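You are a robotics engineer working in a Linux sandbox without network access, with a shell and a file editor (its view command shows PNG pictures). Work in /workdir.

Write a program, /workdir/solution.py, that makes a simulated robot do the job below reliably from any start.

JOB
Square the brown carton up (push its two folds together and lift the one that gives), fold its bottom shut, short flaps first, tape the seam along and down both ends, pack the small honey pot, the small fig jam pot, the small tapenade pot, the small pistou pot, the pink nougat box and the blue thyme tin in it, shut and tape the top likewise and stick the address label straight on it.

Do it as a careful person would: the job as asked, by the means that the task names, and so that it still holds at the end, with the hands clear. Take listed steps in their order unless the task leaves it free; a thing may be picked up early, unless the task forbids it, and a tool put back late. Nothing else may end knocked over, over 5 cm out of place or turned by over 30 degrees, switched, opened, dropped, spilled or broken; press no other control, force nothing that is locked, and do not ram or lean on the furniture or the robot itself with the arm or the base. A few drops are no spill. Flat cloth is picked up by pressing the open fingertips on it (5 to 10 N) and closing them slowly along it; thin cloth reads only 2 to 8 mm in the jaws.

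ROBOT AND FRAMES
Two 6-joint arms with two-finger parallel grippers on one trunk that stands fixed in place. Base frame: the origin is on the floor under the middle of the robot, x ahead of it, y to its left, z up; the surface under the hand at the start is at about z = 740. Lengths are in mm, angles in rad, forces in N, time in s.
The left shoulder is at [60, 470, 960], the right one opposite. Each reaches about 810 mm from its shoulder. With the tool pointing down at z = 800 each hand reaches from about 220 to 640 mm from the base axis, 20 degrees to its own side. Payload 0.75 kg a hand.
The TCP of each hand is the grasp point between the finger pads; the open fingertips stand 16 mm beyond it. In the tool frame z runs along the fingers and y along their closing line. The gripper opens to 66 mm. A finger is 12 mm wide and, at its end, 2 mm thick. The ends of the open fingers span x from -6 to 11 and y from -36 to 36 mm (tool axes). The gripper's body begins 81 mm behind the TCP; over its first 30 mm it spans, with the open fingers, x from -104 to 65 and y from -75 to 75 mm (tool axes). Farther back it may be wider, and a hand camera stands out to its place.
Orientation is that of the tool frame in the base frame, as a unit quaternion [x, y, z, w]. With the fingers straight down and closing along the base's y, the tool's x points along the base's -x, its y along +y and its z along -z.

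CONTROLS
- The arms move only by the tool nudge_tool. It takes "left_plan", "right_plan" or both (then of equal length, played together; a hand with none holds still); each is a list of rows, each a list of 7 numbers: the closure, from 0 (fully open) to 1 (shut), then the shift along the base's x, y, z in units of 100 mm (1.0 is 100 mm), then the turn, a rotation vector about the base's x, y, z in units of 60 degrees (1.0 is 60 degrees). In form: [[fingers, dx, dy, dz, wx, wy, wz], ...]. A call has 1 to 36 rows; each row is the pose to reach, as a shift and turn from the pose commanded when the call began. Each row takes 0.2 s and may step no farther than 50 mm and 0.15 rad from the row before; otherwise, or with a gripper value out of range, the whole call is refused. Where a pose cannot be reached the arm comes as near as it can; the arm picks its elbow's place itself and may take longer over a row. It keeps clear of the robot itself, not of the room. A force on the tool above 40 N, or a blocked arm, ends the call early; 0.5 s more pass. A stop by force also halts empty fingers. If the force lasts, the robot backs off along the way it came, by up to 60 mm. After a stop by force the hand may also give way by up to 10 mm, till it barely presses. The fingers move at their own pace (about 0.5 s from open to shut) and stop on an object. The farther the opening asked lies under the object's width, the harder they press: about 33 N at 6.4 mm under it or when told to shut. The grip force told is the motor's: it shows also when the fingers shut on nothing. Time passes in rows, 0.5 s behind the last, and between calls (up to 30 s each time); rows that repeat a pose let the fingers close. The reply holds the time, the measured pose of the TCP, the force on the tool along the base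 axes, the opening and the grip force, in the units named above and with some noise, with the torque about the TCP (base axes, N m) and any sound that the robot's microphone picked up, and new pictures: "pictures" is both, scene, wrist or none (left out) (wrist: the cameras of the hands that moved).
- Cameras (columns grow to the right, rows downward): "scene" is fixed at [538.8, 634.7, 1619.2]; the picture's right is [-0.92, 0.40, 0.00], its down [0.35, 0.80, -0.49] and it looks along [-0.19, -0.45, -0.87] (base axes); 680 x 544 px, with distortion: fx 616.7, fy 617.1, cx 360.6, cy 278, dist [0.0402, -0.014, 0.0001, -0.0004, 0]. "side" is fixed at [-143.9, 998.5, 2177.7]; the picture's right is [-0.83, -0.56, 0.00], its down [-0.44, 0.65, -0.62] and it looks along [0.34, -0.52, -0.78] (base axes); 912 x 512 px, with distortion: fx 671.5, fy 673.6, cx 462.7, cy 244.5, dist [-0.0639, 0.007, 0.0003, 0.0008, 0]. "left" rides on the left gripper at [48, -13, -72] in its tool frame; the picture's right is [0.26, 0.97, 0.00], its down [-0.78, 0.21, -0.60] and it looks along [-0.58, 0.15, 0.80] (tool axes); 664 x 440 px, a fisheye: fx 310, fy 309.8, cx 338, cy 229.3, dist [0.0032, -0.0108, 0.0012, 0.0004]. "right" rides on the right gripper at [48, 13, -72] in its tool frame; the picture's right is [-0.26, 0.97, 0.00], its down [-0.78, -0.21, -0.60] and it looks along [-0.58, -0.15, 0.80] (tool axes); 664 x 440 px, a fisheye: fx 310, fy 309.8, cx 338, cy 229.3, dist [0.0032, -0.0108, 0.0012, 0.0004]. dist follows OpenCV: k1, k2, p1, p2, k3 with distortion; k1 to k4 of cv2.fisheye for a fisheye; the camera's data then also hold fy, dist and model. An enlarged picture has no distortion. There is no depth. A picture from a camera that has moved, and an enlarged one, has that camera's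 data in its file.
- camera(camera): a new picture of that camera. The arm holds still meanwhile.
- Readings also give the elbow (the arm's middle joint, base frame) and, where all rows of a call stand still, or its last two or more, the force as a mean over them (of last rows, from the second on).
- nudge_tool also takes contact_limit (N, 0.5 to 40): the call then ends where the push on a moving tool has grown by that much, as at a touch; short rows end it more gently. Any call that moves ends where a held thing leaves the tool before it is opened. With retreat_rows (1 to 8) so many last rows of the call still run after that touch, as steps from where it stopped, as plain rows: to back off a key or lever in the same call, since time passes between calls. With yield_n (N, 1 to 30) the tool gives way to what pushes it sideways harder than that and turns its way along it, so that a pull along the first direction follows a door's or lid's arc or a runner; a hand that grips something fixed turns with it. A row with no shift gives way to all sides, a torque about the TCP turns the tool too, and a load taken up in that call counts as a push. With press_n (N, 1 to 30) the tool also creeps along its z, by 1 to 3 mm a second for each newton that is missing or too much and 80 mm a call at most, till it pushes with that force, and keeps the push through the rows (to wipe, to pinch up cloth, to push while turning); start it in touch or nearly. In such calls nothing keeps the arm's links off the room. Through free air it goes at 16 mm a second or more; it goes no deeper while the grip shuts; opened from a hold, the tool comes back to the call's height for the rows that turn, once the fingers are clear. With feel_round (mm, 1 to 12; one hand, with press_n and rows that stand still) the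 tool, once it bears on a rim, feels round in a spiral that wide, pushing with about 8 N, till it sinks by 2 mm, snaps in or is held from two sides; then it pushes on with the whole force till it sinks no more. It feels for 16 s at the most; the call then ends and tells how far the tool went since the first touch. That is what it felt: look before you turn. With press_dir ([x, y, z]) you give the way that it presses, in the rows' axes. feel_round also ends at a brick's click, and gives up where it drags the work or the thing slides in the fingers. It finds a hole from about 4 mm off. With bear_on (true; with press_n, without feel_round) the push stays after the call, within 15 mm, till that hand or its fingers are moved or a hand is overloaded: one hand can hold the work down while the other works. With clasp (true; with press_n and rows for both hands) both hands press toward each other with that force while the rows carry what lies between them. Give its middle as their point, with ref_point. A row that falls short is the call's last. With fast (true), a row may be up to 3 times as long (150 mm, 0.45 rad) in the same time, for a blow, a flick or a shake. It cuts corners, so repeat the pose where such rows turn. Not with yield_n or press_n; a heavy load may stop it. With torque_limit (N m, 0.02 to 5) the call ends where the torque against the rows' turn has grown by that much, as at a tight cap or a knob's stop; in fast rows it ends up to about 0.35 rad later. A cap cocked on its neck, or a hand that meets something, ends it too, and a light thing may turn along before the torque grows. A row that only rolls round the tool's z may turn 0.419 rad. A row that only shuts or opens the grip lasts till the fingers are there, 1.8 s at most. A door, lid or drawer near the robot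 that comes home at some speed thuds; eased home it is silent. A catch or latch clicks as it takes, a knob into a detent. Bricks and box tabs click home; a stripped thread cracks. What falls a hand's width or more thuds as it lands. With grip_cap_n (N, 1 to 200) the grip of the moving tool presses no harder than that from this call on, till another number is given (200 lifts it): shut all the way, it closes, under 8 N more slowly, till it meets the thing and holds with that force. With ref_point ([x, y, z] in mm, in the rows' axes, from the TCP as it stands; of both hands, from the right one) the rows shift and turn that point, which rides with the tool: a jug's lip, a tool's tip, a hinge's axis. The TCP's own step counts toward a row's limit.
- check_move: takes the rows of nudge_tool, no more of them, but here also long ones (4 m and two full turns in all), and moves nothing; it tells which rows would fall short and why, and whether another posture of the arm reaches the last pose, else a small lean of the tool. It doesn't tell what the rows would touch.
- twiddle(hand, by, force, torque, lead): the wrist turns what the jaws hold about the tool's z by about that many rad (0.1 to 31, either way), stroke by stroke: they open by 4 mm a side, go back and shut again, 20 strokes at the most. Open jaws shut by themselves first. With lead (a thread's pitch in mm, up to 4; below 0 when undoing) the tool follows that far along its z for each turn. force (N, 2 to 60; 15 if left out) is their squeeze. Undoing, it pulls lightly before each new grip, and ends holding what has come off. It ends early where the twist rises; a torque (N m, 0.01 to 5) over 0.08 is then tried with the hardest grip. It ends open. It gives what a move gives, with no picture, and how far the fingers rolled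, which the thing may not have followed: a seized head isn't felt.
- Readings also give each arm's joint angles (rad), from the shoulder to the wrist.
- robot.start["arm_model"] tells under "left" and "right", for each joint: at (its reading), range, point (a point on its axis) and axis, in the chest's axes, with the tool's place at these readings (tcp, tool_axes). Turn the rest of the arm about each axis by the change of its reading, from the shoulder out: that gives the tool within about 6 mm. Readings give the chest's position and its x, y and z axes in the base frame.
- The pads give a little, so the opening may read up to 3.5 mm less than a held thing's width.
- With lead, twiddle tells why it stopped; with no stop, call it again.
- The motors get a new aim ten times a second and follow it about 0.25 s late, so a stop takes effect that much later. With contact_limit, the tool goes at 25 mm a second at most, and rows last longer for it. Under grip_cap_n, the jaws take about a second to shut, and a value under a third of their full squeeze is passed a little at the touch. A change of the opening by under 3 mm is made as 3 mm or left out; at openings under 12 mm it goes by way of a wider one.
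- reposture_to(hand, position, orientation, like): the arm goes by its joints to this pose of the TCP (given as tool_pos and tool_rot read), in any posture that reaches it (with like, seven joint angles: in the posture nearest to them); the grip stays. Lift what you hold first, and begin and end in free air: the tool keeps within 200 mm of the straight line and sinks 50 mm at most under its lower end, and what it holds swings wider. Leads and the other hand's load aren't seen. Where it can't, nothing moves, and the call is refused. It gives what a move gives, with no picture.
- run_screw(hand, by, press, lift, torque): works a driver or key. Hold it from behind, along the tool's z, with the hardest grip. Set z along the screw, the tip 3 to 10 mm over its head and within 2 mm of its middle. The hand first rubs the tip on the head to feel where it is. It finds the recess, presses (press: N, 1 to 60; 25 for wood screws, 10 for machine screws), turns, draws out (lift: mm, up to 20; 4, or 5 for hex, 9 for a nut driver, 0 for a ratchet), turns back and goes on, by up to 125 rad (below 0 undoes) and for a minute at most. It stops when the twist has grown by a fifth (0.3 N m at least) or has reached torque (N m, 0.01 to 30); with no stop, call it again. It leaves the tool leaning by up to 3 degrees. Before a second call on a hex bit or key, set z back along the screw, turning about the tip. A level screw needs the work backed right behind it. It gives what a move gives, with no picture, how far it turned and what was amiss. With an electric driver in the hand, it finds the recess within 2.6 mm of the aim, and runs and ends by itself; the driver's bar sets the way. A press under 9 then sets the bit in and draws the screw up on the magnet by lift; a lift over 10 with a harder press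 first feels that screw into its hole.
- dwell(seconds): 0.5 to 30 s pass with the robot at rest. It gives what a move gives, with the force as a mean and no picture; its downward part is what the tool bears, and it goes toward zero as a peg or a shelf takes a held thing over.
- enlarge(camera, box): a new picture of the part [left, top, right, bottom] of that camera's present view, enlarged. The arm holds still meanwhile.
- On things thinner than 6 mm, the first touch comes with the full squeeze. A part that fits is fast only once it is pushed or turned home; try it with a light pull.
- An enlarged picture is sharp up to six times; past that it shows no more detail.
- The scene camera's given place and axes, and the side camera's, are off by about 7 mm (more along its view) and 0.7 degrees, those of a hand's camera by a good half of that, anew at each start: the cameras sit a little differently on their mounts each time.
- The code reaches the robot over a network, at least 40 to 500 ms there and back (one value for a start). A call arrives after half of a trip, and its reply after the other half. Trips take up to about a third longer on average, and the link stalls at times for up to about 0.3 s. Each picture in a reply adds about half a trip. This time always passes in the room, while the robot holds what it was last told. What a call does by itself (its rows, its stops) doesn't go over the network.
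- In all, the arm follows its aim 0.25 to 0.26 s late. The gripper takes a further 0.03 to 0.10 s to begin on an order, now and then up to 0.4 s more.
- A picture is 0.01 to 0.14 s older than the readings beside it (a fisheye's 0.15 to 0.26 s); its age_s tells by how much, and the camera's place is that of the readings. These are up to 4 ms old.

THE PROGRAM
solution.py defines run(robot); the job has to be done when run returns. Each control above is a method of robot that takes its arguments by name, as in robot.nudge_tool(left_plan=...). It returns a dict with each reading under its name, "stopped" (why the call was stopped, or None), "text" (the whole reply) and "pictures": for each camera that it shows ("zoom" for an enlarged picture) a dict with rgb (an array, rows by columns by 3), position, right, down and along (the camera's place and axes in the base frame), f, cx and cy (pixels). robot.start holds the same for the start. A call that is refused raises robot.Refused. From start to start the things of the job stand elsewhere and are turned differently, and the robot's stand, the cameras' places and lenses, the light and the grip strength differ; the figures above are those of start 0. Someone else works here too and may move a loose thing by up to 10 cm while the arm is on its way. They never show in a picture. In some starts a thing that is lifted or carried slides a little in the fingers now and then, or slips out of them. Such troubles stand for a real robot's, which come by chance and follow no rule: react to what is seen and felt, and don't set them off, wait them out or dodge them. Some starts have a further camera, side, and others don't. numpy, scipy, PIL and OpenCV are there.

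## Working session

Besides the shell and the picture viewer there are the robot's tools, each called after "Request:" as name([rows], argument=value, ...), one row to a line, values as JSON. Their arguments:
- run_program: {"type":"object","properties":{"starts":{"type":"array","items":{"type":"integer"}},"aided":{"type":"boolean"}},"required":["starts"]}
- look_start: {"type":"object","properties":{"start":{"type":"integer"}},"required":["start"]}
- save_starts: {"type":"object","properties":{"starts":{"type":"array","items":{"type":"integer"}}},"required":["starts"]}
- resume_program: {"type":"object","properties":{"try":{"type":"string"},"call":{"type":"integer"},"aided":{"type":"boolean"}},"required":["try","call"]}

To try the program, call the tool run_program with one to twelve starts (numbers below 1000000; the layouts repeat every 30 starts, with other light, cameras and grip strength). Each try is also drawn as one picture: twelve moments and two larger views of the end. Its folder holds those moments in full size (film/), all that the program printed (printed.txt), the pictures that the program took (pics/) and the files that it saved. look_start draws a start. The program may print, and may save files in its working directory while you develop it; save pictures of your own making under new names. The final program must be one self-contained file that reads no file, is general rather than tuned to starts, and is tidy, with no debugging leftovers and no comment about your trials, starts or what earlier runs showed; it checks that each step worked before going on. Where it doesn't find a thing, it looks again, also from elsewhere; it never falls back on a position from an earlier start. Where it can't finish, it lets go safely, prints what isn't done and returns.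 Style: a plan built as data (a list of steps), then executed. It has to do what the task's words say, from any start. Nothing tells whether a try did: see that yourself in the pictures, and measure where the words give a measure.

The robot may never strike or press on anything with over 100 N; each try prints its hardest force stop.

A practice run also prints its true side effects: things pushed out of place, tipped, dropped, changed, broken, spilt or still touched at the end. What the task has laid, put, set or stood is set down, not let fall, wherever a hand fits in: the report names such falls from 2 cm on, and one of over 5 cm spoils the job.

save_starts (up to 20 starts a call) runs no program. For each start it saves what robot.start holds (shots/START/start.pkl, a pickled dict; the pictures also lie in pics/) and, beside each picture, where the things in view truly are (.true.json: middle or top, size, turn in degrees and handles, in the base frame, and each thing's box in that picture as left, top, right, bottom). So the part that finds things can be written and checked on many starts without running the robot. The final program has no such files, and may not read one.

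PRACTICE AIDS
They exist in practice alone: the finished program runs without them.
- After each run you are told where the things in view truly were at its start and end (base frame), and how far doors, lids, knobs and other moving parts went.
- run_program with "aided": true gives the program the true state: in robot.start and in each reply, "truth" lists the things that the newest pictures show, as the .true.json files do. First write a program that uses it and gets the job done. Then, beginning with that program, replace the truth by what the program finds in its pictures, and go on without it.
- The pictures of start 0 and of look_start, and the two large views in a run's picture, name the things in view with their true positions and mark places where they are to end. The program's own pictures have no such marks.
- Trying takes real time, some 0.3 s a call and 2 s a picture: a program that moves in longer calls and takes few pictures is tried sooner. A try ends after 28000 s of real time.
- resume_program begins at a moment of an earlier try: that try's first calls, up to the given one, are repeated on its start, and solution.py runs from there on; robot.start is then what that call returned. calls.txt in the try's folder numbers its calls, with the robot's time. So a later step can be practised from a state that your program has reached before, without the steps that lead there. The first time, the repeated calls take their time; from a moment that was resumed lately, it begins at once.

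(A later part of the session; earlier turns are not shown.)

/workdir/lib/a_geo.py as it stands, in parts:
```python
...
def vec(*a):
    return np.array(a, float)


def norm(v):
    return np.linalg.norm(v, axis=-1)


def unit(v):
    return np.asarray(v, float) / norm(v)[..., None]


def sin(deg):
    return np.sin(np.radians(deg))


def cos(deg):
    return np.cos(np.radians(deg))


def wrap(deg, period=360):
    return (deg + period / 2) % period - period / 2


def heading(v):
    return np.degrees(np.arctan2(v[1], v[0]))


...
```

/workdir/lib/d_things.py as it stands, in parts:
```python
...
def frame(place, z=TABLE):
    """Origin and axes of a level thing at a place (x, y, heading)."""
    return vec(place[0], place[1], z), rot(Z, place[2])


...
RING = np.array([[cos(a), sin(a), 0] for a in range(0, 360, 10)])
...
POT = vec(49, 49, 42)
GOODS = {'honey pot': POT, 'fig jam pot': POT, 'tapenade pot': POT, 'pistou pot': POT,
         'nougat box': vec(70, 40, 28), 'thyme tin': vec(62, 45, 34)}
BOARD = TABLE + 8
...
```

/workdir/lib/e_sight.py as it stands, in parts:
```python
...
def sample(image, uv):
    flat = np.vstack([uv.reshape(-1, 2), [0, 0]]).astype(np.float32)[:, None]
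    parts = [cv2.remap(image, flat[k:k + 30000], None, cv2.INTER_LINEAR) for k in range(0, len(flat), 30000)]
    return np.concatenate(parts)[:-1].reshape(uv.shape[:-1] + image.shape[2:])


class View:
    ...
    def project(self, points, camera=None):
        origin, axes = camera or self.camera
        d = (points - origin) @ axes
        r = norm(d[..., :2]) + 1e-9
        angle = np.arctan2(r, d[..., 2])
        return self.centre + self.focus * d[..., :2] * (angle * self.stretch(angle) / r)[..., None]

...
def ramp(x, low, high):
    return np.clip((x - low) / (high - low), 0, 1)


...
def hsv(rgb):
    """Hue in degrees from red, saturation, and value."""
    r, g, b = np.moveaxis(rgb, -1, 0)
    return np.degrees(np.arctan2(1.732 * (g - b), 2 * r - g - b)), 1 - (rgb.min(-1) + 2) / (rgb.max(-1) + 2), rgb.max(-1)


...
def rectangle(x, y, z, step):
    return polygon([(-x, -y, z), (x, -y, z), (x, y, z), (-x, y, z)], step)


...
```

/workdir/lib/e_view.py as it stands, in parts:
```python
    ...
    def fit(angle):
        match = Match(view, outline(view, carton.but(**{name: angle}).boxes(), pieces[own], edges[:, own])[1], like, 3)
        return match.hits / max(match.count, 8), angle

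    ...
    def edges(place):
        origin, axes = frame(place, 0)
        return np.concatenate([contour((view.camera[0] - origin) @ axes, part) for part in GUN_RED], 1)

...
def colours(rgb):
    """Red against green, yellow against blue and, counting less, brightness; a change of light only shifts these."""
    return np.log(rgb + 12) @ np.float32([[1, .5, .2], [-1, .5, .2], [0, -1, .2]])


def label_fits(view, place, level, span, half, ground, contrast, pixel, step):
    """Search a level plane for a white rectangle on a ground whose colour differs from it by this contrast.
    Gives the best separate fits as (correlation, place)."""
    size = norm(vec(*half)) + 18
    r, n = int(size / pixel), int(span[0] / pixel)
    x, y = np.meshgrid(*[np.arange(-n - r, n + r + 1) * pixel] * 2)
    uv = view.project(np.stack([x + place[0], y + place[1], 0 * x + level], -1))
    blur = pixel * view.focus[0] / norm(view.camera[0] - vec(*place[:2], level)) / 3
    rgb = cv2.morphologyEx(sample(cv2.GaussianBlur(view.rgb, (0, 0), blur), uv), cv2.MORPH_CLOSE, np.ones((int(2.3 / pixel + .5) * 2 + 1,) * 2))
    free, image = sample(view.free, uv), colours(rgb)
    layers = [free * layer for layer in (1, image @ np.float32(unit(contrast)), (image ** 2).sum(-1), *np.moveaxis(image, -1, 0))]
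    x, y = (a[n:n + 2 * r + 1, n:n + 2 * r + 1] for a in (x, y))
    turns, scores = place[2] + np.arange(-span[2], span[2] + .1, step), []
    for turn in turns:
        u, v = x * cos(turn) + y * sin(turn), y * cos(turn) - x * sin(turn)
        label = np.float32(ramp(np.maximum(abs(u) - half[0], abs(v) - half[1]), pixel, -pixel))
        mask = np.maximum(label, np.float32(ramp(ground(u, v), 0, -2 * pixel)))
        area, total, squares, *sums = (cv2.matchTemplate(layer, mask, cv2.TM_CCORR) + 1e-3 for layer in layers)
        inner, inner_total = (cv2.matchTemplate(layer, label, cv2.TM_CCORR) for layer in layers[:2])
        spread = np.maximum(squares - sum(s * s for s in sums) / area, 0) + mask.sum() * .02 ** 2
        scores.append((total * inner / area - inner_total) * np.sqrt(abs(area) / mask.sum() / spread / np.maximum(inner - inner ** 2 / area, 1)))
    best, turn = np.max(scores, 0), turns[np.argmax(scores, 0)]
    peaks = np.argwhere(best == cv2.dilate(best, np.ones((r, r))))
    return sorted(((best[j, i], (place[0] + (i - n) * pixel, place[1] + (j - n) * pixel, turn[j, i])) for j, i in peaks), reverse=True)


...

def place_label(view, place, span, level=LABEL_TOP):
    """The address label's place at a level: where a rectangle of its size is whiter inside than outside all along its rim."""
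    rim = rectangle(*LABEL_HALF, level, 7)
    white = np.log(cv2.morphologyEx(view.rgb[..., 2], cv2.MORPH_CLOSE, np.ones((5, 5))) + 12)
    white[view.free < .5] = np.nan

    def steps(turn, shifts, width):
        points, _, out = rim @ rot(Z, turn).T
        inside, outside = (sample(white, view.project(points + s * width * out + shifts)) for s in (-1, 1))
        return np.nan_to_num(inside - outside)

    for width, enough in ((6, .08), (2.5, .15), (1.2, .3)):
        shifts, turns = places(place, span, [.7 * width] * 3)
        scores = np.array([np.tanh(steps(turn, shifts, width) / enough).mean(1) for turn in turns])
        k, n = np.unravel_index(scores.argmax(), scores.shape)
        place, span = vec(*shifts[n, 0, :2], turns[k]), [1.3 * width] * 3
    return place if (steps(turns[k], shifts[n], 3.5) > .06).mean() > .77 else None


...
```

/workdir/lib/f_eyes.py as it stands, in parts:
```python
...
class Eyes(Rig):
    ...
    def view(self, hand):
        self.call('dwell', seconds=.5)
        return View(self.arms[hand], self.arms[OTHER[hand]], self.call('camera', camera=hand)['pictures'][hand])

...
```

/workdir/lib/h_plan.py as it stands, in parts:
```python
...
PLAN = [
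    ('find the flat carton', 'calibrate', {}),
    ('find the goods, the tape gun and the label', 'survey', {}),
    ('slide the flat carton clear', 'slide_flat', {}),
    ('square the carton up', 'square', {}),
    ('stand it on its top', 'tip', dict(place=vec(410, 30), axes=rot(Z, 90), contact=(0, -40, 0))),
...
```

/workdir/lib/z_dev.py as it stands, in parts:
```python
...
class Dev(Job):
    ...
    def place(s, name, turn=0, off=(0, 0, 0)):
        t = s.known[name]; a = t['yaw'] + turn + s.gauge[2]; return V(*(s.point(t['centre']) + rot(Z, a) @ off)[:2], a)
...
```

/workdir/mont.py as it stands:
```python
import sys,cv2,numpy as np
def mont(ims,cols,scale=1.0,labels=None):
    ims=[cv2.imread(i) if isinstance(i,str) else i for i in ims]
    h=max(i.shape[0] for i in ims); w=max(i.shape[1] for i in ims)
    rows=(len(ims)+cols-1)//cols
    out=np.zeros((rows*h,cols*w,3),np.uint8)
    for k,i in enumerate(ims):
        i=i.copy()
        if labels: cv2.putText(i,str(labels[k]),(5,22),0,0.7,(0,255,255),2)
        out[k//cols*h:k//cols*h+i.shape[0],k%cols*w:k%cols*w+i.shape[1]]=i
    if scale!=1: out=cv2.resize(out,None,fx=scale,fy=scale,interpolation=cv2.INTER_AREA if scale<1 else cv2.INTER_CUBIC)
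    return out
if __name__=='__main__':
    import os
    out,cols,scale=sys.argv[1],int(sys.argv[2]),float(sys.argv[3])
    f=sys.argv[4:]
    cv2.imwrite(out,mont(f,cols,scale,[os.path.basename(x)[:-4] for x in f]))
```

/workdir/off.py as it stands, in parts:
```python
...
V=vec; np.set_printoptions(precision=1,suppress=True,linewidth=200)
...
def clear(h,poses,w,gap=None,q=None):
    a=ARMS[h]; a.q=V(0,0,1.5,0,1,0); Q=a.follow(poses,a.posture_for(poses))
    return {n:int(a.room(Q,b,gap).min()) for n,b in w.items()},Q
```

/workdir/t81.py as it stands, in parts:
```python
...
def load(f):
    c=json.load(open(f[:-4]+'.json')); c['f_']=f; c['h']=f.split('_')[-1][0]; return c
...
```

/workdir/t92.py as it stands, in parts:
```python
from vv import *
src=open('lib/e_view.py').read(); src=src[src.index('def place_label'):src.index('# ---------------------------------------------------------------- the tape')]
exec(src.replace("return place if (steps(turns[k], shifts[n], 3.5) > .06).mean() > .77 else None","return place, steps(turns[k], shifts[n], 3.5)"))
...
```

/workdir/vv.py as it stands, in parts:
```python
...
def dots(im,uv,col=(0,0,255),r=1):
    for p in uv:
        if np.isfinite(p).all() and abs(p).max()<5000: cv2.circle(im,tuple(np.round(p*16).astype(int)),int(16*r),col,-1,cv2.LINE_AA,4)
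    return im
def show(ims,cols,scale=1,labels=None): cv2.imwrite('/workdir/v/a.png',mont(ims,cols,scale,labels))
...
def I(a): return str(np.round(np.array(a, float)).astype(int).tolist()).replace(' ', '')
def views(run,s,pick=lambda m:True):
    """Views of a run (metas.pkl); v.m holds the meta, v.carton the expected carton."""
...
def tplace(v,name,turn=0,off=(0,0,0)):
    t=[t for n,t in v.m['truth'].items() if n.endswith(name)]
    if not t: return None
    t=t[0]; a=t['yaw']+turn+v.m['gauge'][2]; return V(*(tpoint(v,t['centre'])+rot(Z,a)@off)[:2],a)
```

View /workdir/v/a.png

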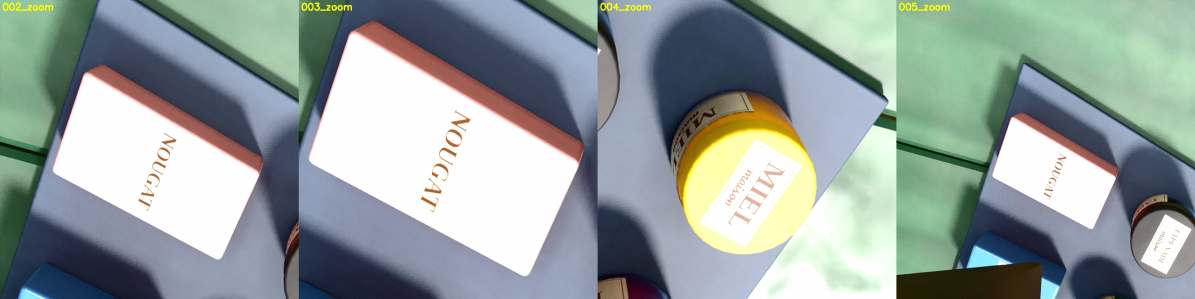

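```bash
cd /workdir && grep -o "Could not pack the [a-z ]*: a move was stopped: stopped in row [0-9]* (left hand): the held" runs/*/printed.txt | sed 's/:Could not pack the/ /; s/: a move was stopped: stopped in//; s/(left hand.*//; s/runs.//; s/.printed.txt//' | tr '\n' ';'; echo; ls runs | grep -c "^0\(7[3-9]\|8\|9\)"; grep -h -o "Could not [a-z ]*: a move was stopped: stopped in row [0-9]* ([a-z ]*): the held" runs/*/printed.txt | grep -v pack; ls runs/095_start6013/pics | grep png | tail -45 | tr '\n' ' '
```

```text
073_start2  thyme tin row 5 ;079_start2  honey pot row 6 ;085_start15  nougat box row 5 ;085_start26  pistou pot row 9 ;086_start3001  pistou pot row 6 ;086_start3001  nougat box row 5 ;086_start3008  pistou pot row 6 ;086_start3010  honey pot row 7 ;092_start5034  tapenade pot row 5 ;092_start5034  thyme tin row 12 ;095_start6002  fig jam pot row 5 ;095_start6013  fig jam pot row 5 ;095_start6013  pistou pot row 14 ;
97
Could not tape the bottom: a move was stopped: stopped in row 6 (right hand): the held
354_left.png 368_left.png 371_left.png 376_left.png 389_left.png 392_left.png 397_left.png 404_left.png 407_left.png 413_left.png 425_left.png 429_left.png 434_left.png 447_left.png 450_left.png 454_left.png 457_left.png 460_left.png 463_left.png 466_left.png 469_left.png 476_left.png 480_left.png 483_left.png 486_left.png 489_left.png 492_left.png 495_left.png 498_left.png 506_left.png 509_left.png 512_left.png 515_left.png 518_left.png 521_left.png 524_left.png 527_left.png 535_left.png 538_left.png 541_left.png 544_left.png 547_left.png 550_left.png 553_left.png 556_left.png 
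```

View /workdir/runs/095_start6013/film.png

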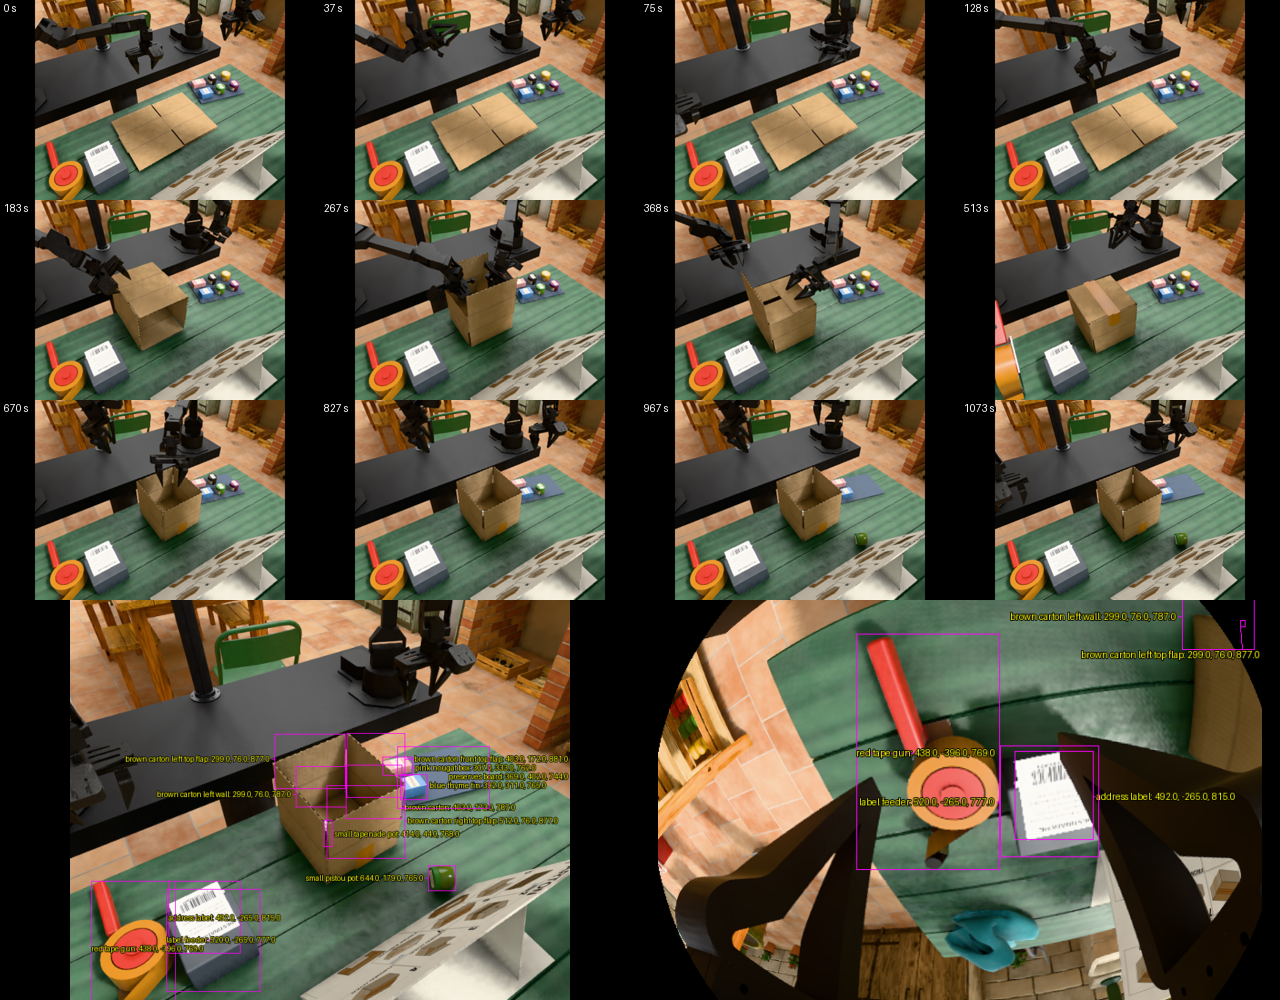

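```bash
cd /workdir && export OMP_NUM_THREADS=1 && cat off.py | head -20; cat t86.py | head -50; python3 - <<'EOF'
s=open('lib/e_view.py').read()
a=s.index('def label_fits('); b=s.index('def place_label(')
s=s[:a]+'''def burnt(rgb):
    """How near to pure white the light has burnt a colour out."""
    return np.float32(ramp(np.sort(rgb)[..., 1:2], 170, 250) * ramp(rgb.min(-1, keepdims=True), 60, 170))


def beyond(half, u, v):
    """How far points lie outside a disc of a radius, or a rectangle of two half sizes."""
    return np.hypot(u, v) - half[0] if len(half) == 1 else np.maximum(abs(u) - half[0], abs(v) - half[1])


def patch_fits(view, place, level, span, half, ground, colours, contrast, pixel, step):
    """Search a level plane for a patch on a ground whose colours differ from its own by this contrast.
    Gives the best separate fits as (correlation, place)."""
    size = norm(vec(*half)) + 18
    r, n = int(size / pixel), int(span[0] / pixel)
    x, y = np.meshgrid(*[np.arange(-n - r, n + r + 1) * pixel] * 2)
    uv = view.project(np.stack([x + place[0], y + place[1], 0 * x + level], -1))
    blur = pixel * view.focus[0] / norm(view.camera[0] - vec(*place[:2], level)) / 3
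    rgb = cv2.morphologyEx(sample(cv2.GaussianBlur(view.rgb, (0, 0), blur), uv), cv2.MORPH_CLOSE, np.ones((int(2.3 / pixel + .5) * 2 + 1,) * 2))
    free, image = sample(view.free, uv), colours(rgb)
    layers = [free * layer for layer in (1, image @ np.float32(unit(contrast)), (image ** 2).sum(-1), *np.moveaxis(image, -1, 0))]
    x, y = (a[n:n + 2 * r + 1, n:n + 2 * r + 1] for a in (x, y))
    turns, scores = place[2] + np.arange(-span[2], span[2] + .1, step) * (len(half) > 1), []
    for turn in np.unique(turns):
        u, v = x * cos(turn) + y * sin(turn), y * cos(turn) - x * sin(turn)
        patch = np.float32(ramp(beyond(half, u, v), pixel, -pixel))
        mask = np.maximum(patch, np.float32(ramp(beyond(ground, u, v), 0, -2 * pixel)))
        area, total, squares, *sums = (cv2.matchTemplate(layer, mask, cv2.TM_CCORR) + 1e-3 for layer in layers)
        inner, inner_total = (cv2.matchTemplate(layer, patch, cv2.TM_CCORR) for layer in layers[:2])
        spread = np.maximum(squares - sum(s * s for s in sums) / area, 0) + mask.sum() * .02 ** 2
        scores.append((total * inner / area - inner_total) * np.sqrt(abs(area) / mask.sum() / spread / np.maximum(inner - inner ** 2 / area, 1)))
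    best, turn = np.max(scores, 0), turns[np.argmax(scores, 0)]
    peaks = np.argwhere(best == cv2.dilate(best, np.ones((r, r))))
    return sorted(((best[j, i], (place[0] + (i - n) * pixel, place[1] + (j - n) * pixel, turn[j, i])) for j, i in peaks), reverse=True)


def find_patches(view, place, level, span, half, *looks):
    """The likeliest places of such a patch, searched coarsely and then finely."""
    pixel = np.sqrt(norm(vec(*half))) / 2.4
    return [patch_fits(view, rough, level, (2 * pixel, 2 * pixel, 9), half, *looks, pixel / 3.5, 1.5)[0]
            for _, rough in patch_fits(view, vec(*place[:2], 0), level, (span, span, 90), half, *looks, pixel, 9)[:2 + span // 50]]


LID_CONTRAST = {'honey pot': (9, 138, -29), 'fig jam pot': (49, -32, -38), 'tapenade pot': (7, 3, -73), 'pistou pot': (-49, 25, -40),
                'nougat box': (18, 4, -6), 'thyme tin': (-31, -47, -13)}
LID_LABEL = {'nougat box': (14, 18), 'thyme tin': (12.5, 20)}
PALE = ('honey pot', 'nougat box', 'thyme tin')


def place_good(view, name, place, span, foot):
    """The place of one of the goods that stands at this height; a pot has no heading."""
    size, half, contrast = GOODS[name], LID_LABEL.get(name, (18.5, 10.5)), LID_CONTRAST[name]
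    top, level, enough = vec(24) if size is POT else size[:2] / 2, foot + size[2], .38 if span > 50 else .3
    rim, edge = np.stack([RING * 23.7, RING]) if size is POT else rectangle(*top, 0, 5)[[0, 2]], rectangle(*half, 0, 3)[[0, 2]]
    edge = edge[:, edge[1, :, int(size is POT)] != 0]

    def beside(found, line, d, image=view.rgb):
        origin, axes = frame(found, level)
        return sample(image, view.project(origin + (line[0] + d * line[1]) @ axes.T))

    def by_label(score, found):
        """The correlation, marked down unless a rim lies all round, the label is white, and the top's colour begins at its edges."""
        inside, outside, label, ground = (colours(beside(found, line, d)) for line in (rim, edge) for d in (-3.3, 3.3))
        tint, agreement = np.median(label, 0), unit(ground - label + 1e-6) @ unit(contrast)
        return score * (ramp(np.percentile(norm(inside - outside), 25), .04, .12) * ramp(np.percentile(agreement, 20), .5, .94)
                        * ramp(abs(tint[0] - .07), .33, .21) * ramp(abs(tint[1] - .2), .45, .3) * ramp(beside(found, rim, -3.3, view.free).mean(), .5, .8))

    def by_outline(score, found):
        """The same for a top that is burnt out: unless it is white up to its rim and no farther, and the sides have its colour."""
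        inside, outside = (burnt(beside(found, rim, d))[:, 0] for d in (-3.3, 3.3))
        sides, own = colours(beside(found, rim, 2))[:, :2], vec(*contrast[:2]) / 100
        coloured = ramp(unit(sides + 1e-6) @ unit(own), .8, .93) * ramp(norm(sides) / norm(own), .3, .6)
        return score * (ramp(np.percentile(inside, 15), .6, .9) * ramp(np.percentile(inside - outside, 30), .1, .3)
                        * (ramp(np.percentile(coloured, 88), .2, .7) if span > 50 else 1))

    score, found = max((by_label(*fit), fit[1]) for fit in find_patches(view, place, level, span, half, top - 1, colours, contrast))
    if score < enough and name in PALE:
        score, found = max((by_outline(*fit), fit[1]) for fit in find_patches(view, place, level, span, top, top + 9, burnt, [-1]))
    return vec(*found) * [1, 1, size is not POT] if score > enough else None


'''+s[b:]
open('lib/e_view.py','w').write(s)
EOF
```

```text
# offline kinematics: lib + true layouts
import glob,json,pickle,sys,os,time
exec(''.join(open(f).read() for f in sorted(glob.glob('/workdir/lib/[a-y]_*.py'))))
V=vec; np.set_printoptions(precision=1,suppress=True,linewidth=200)
def layout(s):
    T={}
    for f in glob.glob(f'/workdir/shots/{s}/pics/*.true.json'):
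        for t in json.load(open(f))['things']: T[t['name']]=t
    return T
def world(s):
    L=layout(s); w={'table': [box((150, -1000, 600), (1100, 1000, TABLE))],'stand': [box((-200, -620, 700), (165, 620, 833))]}
    w['goods']=[(V(*t['centre']),rot(Z,t['yaw']),V(*t['size'])/2) for n,t in L.items() if n.startswith(('small','pink','blue'))]
    t=L['address label']; R=rot(Z,t['yaw']+90); o=V(*t['centre'])
    w['feeder']=[box((-32,-60,-75),(88,60,1),o,R),box((-55,-46,-2),(55,46,1),o,R)]
    return w
ARMS={h:Arm(h) for h in HANDS}
def clear(h,poses,w,gap=None,q=None):
    a=ARMS[h]; a.q=V(0,0,1.5,0,1,0); Q=a.follow(poses,a.posture_for(poses))
    return {n:int(a.room(Q,b,gap).min()) for n,b in w.items()},Q
# cache candidate features for place_good over many aided runs: t86.py part
from vv import *
part=int(sys.argv[1]); out=[]; rng=np.random.default_rng(part)
def feats(view,name,place,span,foot):
    size, half = GOODS[name], LID_LABEL.get(name, (18.5, 10.5)); x, y = size[:2] / 2
    rim = np.stack([RING * 23.7, RING]) if size is POT else polygon([(-x, -y, 0), (x, -y, 0), (x, y, 0), (-x, y, 0)], 5)[[0, 2]]
    edge = polygon([(a*half[0], b*half[1], 0) for a, b in ((-1, -1), (1, -1), (1, 1), (-1, 1))], 3)[[0, 2]]
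    edge = edge[:, abs(edge[1][:, int(size is POT)]) > .6]
    top=lambda u,v: np.hypot(u, v) - 23 if size is POT else np.maximum(abs(u) - x, abs(v) - y) + 1
    R=[]
    for score,found in find_labels(view, vec(*place[:2], 0), foot + size[2], (span, span, 90), half, top, LID_CONTRAST[name], 1 + span // 40):
        origin, axes = frame(found, foot + size[2])
        uv = [view.project(origin + p @ axes.T) for p in (rim[0] - 3.5 * rim[1], rim[0] + 3.5 * rim[1], RING * [half[0] - 4, half[1] - 3, 0], edge[0]-2.5*edge[1], edge[0]+2.5*edge[1], edge[0]-3.2*edge[1], edge[0]+3.2*edge[1])]
        C=[colours(sample(view.rgb, p)) for p in uv]
        R.append(dict(corr=score,found=V(*found),C=C,sel=abs(rim[1][:, int(size is POT)]) > .6,free=sample(view.free, uv[0]).mean()))
    return R
D=[d for d in sorted(glob.glob('runs/0[78]*_start*')) if int(d[5:8]) in(79,81,83,84,85,88) and os.path.exists(d+'/metas.pkl')]
for d in D[part::2]:
    run,s=int(d[5:8]),int(d.split('start')[1])
    for v in views(run,s,lambda m:m['tag']=='good'):
        for a in v.m['asked']:
            if a[0]!='good': continue
            _,name,place,span,foot=a; t=tplace(v,name)
            out.append(dict(v=(run,s,v.n),name=name,span=span,foot=foot,true=t,R=feats(v,name,place,span,foot),shift=0))
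            if span==12:
                for r in(24,34,50):
                    ang=rng.uniform(0,360); out.append(dict(v=(run,s,v.n),name=name,span=span,foot=foot,true=t,R=feats(v,name,place+r*V(cos(ang),sin(ang),0),span,foot),shift=r))
pickle.dump(out,open('goods%d.pkl'%part,'wb')); print(len(out))
```

```bash
cd /workdir && export OMP_NUM_THREADS=1 && cat > t97.py <<'EOF'
# t97.py part : goods detection with brightened views
from vv import *
import off
part=int(sys.argv[1]); out=[]; G=place_good.__globals__; fp=G['find_patches']; used=[]
def spy(view,place,level,span,half,ground,col,con): used.append(col.__name__); return fp(view,place,level,span,half,ground,col,con)
G['find_patches']=spy
D=[d for d in sorted(glob.glob('runs/0[89]*_start*')) if int(d[5:8]) in(85,92) and os.path.exists(d+'/metas.pkl')]
for d in D[part::2]:
    run,s=int(d[5:8]),int(d.split('start')[1])
    for v in views(run,s,lambda m:m['tag']=='good'):
        A=[a for a in v.m['asked'] if a[0]=='good' and (a[1] in PALE or a[1]==PLAN[v.m['step']][2].get('name'))]
        if v.m['step'] in(16,17,18) and len(v.m['asked'])>1: A=[a for a in A if a[1] not in PALE]
        for g in (1.4,1.9):
            v.rgb=cv2.GaussianBlur(np.minimum(v.raw.astype(np.float32)*g,255),(0,0),.7)
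            for _,name,place,span,foot in A:
                used.clear(); t0=time.time(); f=place_good(v,name,place,span,foot); t=tplace(v,name)
                if t is not None and name in('nougat box','thyme tin'): t[2]+=90*(lambda q:q[0]<q[1])([x for n,x in v.m['truth'].items() if n.endswith(name)][0]['size'])
                out.append(dict(v=(run,s,v.n),g=g,name=name,span=span,foot=foot,true=t,f=f,by=used[-1],t=time.time()-t0))
pickle.dump(out,open('burnt%d.pkl'%part,'wb'))
EOF
cat > t98.py <<'EOF'
from vv import *
R=sum((pickle.load(open('burnt%d.pkl'%k,'rb')) for k in(0,1)),[])
for g in sorted({r['g'] for r in R}):
  for name in GOODS:
    o=[]
    for kind,sel in(('wide',lambda r:r['span']>50 and r['foot']==BOARD),('hover',lambda r:r['span']<50 and r['foot']==BOARD),('in',lambda r:r['foot']!=BOARD)):
        Q=[r for r in R if r['g']==g and r['name']==name and sel(r) and r['true'] is not None]
        ok=[r for r in Q if r['f'] is not None]; b=[r for r in ok if r['by']=='burnt']
        e=[(norm((r['f']-r['true'])[:2]),abs(wrap(r['f'][2]-r['true'][2],180))*(GOODS[name] is not POT),r) for r in ok]
        bad=[(r['v'],r['by'][0],round(d),round(a)) for d,a,r in e if d>7 or a>5]
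        o.append(f"{kind} {len(ok)}/{len(Q)} (burnt {len(b)} err {np.median([d for d,a,r in e if r['by']=='burnt'] or [0]):.1f}) {bad or ''}")
    print(g,name[:6],' | '.join(o))
print('time',np.mean([r['t'] for r in R]))
EOF
(python3 t97.py 0 & python3 t97.py 1; wait); python3 t98.py
```

```text
1.4 honey  wide 42/45 (burnt 1 err 2.4) [((92, 5035, 65), 'c', 121, 0), ((92, 5037, 65), 'c', 119, 0), ((92, 5037, 68), 'c', 81, 0), ((92, 5037, 288), 'c', 81, 0)] | hover 17/19 (burnt 0 err 0.0)  | in 19/19 (burnt 0 err 0.0) 
1.4 fig ja wide 20/20 (burnt 0 err 0.0)  | hover 19/20 (burnt 0 err 0.0)  | in 19/20 (burnt 0 err 0.0) 
1.4 tapena wide 18/21 (burnt 0 err 0.0)  | hover 20/21 (burnt 0 err 0.0)  | in 19/19 (burnt 0 err 0.0) 
1.4 pistou wide 18/21 (burnt 0 err 0.0)  | hover 19/21 (burnt 0 err 0.0)  | in 20/20 (burnt 0 err 0.0) 
1.4 nougat wide 37/62 (burnt 34 err 1.5)  | hover 15/22 (burnt 13 err 0.8)  | in 14/20 (burnt 3 err 1.0) 
1.4 thyme  wide 52/71 (burnt 1 err 2.3)  | hover 15/20 (burnt 1 err 0.8)  | in 18/19 (burnt 0 err 0.0) 
1.9 honey  wide 29/45 (burnt 3 err 1.1) [((85, 15, 65), 'c', 117, 0), ((85, 15, 68), 'c', 118, 0), ((85, 15, 71), 'c', 117, 0), ((92, 5033, 65), 'c', 121, 0), ((92, 5037, 65), 'c', 119, 0), ((92, 5037, 68), 'c', 119, 0), ((92, 5037, 288), 'c', 119, 0), ((92, 5039, 65), 'c', 118, 0), ((92, 5038, 282), 'c', 120, 0)] | hover 11/19 (burnt 0 err 0.0)  | in 19/19 (burnt 0 err 0.0) 
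1.9 fig ja wide 14/20 (burnt 0 err 0.0)  | hover 16/20 (burnt 0 err 0.0)  | in 19/20 (burnt 0 err 0.0) 
1.9 tapena wide 11/21 (burnt 0 err 0.0)  | hover 16/21 (burnt 0 err 0.0)  | in 19/19 (burnt 0 err 0.0) 
1.9 pistou wide 10/21 (burnt 0 err 0.0)  | hover 11/21 (burnt 0 err 0.0)  | in 20/20 (burnt 0 err 0.0) 
1.9 nougat wide 22/62 (burnt 22 err 2.0)  | hover 8/22 (burnt 8 err 1.6)  | in 7/20 (burnt 3 err 1.4) 
1.9 thyme  wide 31/71 (burnt 6 err 2.6) [((92, 5035, 382), 'b', 92, 82)] | hover 7/20 (burnt 2 err 7.0) [((92, 5033, 389), 'b', 13, 2)] | in 13/19 (burnt 2 err 3.1) [((85, 69, 411), 'b', 4, 8)]
time 0.565442347774903
```

```bash
cd /workdir && export OMP_NUM_THREADS=1 && cat > t99.py <<'EOF'
# t99.py g name kind : crops of failures
from vv import *
R=sum((pickle.load(open('burnt%d.pkl'%k,'rb')) for k in(0,1)),[]); g=float(sys.argv[1]); ims=[]; L=[]
K=dict(wide=lambda r:r['span']>50 and r['foot']==BOARD,hover=lambda r:r['span']<50 and r['foot']==BOARD,inside=lambda r:r['foot']!=BOARD)
for spec in sys.argv[2:]:
  name,kind,n=spec.split(','); seen=set()
  Q=[r for r in R if r['g']==g and r['name'].startswith(name) and K[kind](r) and r['true'] is not None and (r['f'] is None or norm((r['f']-r['true'])[:2])>7)]
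  Q=[r for r in Q if not (r['v'][:2] in seen or seen.add(r['v'][:2]))]
  for r in Q[:int(n)]:
    run,s,k=r['v']; v=[v for v in views(run,s,lambda m:m['tag']=='good') if v.n==k][0]
    im=np.uint8(np.minimum(v.raw.astype(np.float32)*g,255))[...,::-1]; z=r['foot']+GOODS[r['name']][2]
    p=V(*r['true'][:2],z); uv=v.project(p); w=int(310*100/norm(p-v.camera[0])); im=im.copy()
    if r['f'] is not None: dots(im,v.project(V(*r['f'][:2],z))[None],r=2)
    ims.append(cv2.resize(cv2.getRectSubPix(im,(2*w,2*w),tuple(uv)),(220,220),interpolation=cv2.INTER_CUBIC)); L.append(f'{s}#{k}')
show(ims,6,1,L)
EOF
python3 t99.py 1.4 honey,wide,4 honey,hover,2 nougat,wide,6 nougat,hover,6 nougat,inside,3 thyme,hover,3
```

```text
(no output)
```

View /workdir/v/a.png

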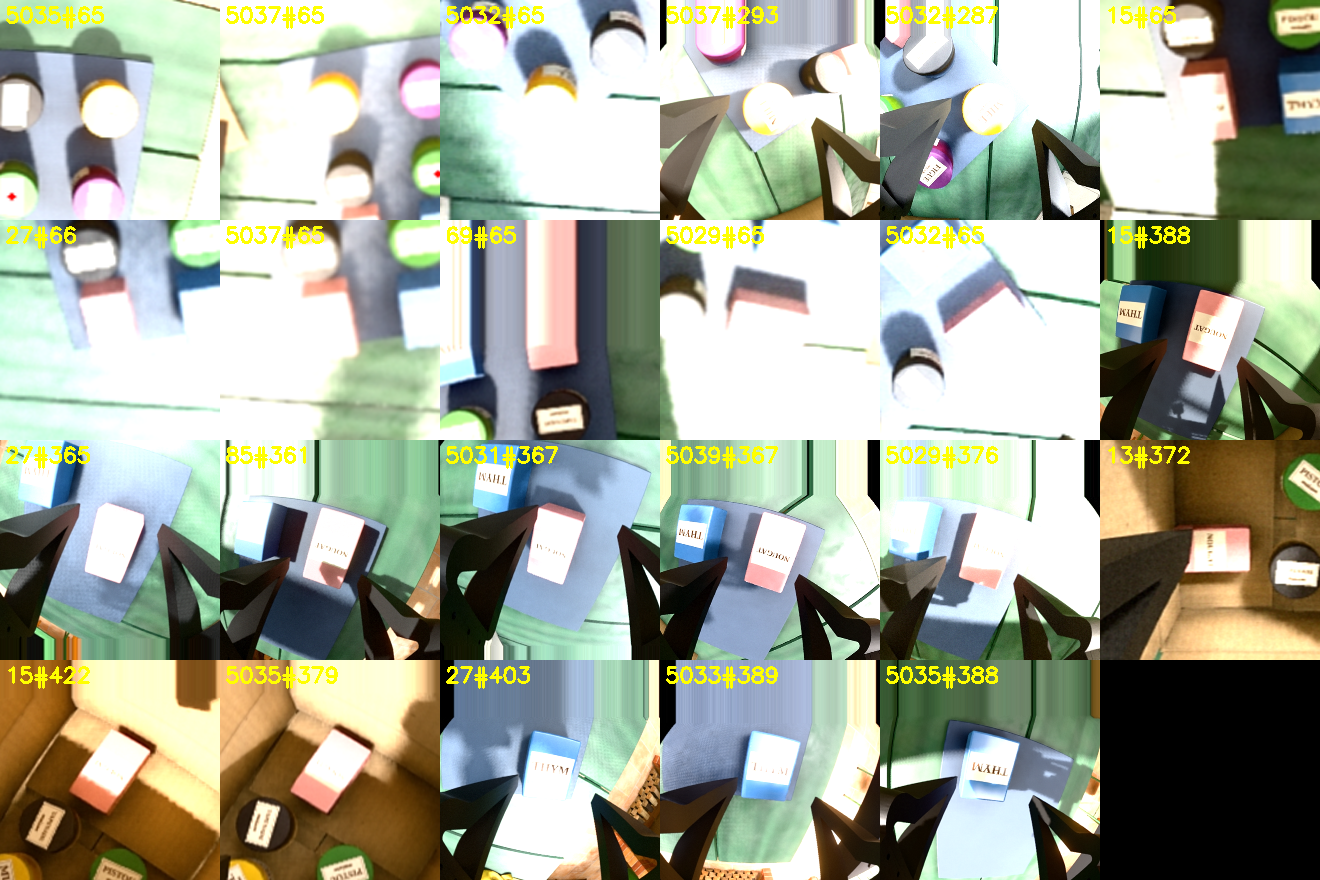

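```bash
cd /workdir && export OMP_NUM_THREADS=1 && cp lib/e_view.py old/e_view_burnt.py && cp old/lib095/e_view.py lib/e_view.py && cat > t100.py <<'EOF'
# colours of the goods' tops and sides in hover views, and of board and table
from vv import *
D=[d for d in sorted(glob.glob('runs/0[89]*_start*')) if int(d[5:8]) in(85,92) and os.path.exists(d+'/metas.pkl')]
S={}
for d in D:
    run,s=int(d[5:8]),int(d.split('start')[1])
    for v in views(run,s,lambda m:m['tag']=='good' and len(m['asked'])==1):
        _,name,place,span,foot=v.m['asked'][0]; t=tplace(v,name); size=GOODS[name]
        if t is None or span>50: continue
        if size is not POT: t[2]+=90*(lambda q:q[0]<q[1])([x for n,x in v.m['truth'].items() if n.endswith(name)][0]['size'])
        o,A=frame(t,foot); rim=np.stack([RING*24,RING]) if size is POT else rectangle(*size[:2]/2,0,5)[[0,2]]; P,N=rim@A.T; P=P+o
        vis=(unit(v.camera[0]-P)*N).sum(1)>.25
        parts={'top':P-3*N+size[2]*Z,'side':(P+(size[2]-5)*Z)[vis],'low':(P+4*Z)[vis],'ground':P+16*N}
        for k,p in parts.items():
            if len(p)<3 or (foot!=BOARD and k in('low','side')): continue
            uv=v.project(p); rgb=sample(v.rgb,uv)[sample(v.free,uv)>.9]
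            if len(rgb)>2: S.setdefault((name if k!='ground' else 'ground',k,foot==BOARD),[]).append([x[()] for x in hsv(np.median(rgb,0))])
for k in sorted(S):
    a=np.array(S[k]); m=np.degrees(np.angle(np.exp(1j*np.radians(a[:,0])).mean())); h=m+wrap(a[:,0]-m)
    print(*k,len(a),'hue',I(np.percentile(h,(0,15,50,85,100))),'sat',I(100*np.percentile(a[:,1],(0,15,50,85,100))),'val',I(np.percentile(a[:,2],(0,15,50,85,100))))
EOF
python3 t100.py; grep -n "def wrap" -A3 lib/a_geo.py
```

```text
fig jam pot top False 20 hue [-53,-50,-38,-23,-16] sat [51,61,66,83,87] val [52,56,75,83,113]
fig jam pot top True 20 hue [-63,-58,-48,-41,-38] sat [23,35,42,63,76] val [74,87,133,185,219]
ground ground False 117 hue [19,31,35,38,87] sat [38,58,71,86,94] val [38,51,75,95,243]
ground ground True 123 hue [-328,-201,-148,-139,23] sat [3,12,20,31,64] val [26,67,125,165,212]
honey pot top False 19 hue [39,41,45,46,48] sat [88,89,93,95,96] val [121,134,152,166,250]
honey pot top True 19 hue [39,40,44,47,55] sat [25,34,55,90,94] val [153,215,240,251,255]
nougat box low True 1 hue [4,4,4,4,4] sat [35,35,35,35,35] val [204,204,204,204,204]
nougat box side True 1 hue [3,3,3,3,3] sat [35,35,35,35,35] val [226,226,226,226,226]
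nougat box top False 20 hue [-1,1,6,11,13] sat [13,25,28,36,38] val [170,181,231,249,255]
nougat box top True 22 hue [-37,-4,2,7,10] sat [8,15,20,34,40] val [143,218,248,255,255]
pistou pot low True 20 hue [-22,82,130,183,248] sat [2,8,52,67,83] val [18,27,42,63,81]
pistou pot side True 20 hue [89,99,103,111,119] sat [48,75,85,90,94] val [31,44,61,75,154]
pistou pot top False 20 hue [74,82,97,108,115] sat [43,58,70,85,91] val [53,58,75,88,144]
pistou pot top True 21 hue [96,102,109,118,132] sat [27,31,38,58,85] val [61,110,157,200,253]
tapenade pot low True 21 hue [-299,-150,-146,-85,10] sat [0,12,45,68,73] val [5,28,53,92,145]
tapenade pot side True 21 hue [-7,4,29,40,49] sat [9,31,60,76,85] val [9,12,18,30,73]
tapenade pot top False 19 hue [-57,19,29,33,75] sat [5,14,30,69,87] val [24,28,36,57,72]
tapenade pot top True 21 hue [-160,-32,18,28,48] sat [1,4,15,37,67] val [19,34,60,91,130]
thyme tin top False 19 hue [-157,-153,-149,-144,-141] sat [28,31,40,44,55] val [96,131,173,225,251]
thyme tin top True 20 hue [-162,-152,-149,-146,-142] sat [24,28,37,50,58] val [105,181,224,241,254]
49:def wrap(deg, period=360):
50-    return (deg + period / 2) % period - period / 2
51-
52-
```

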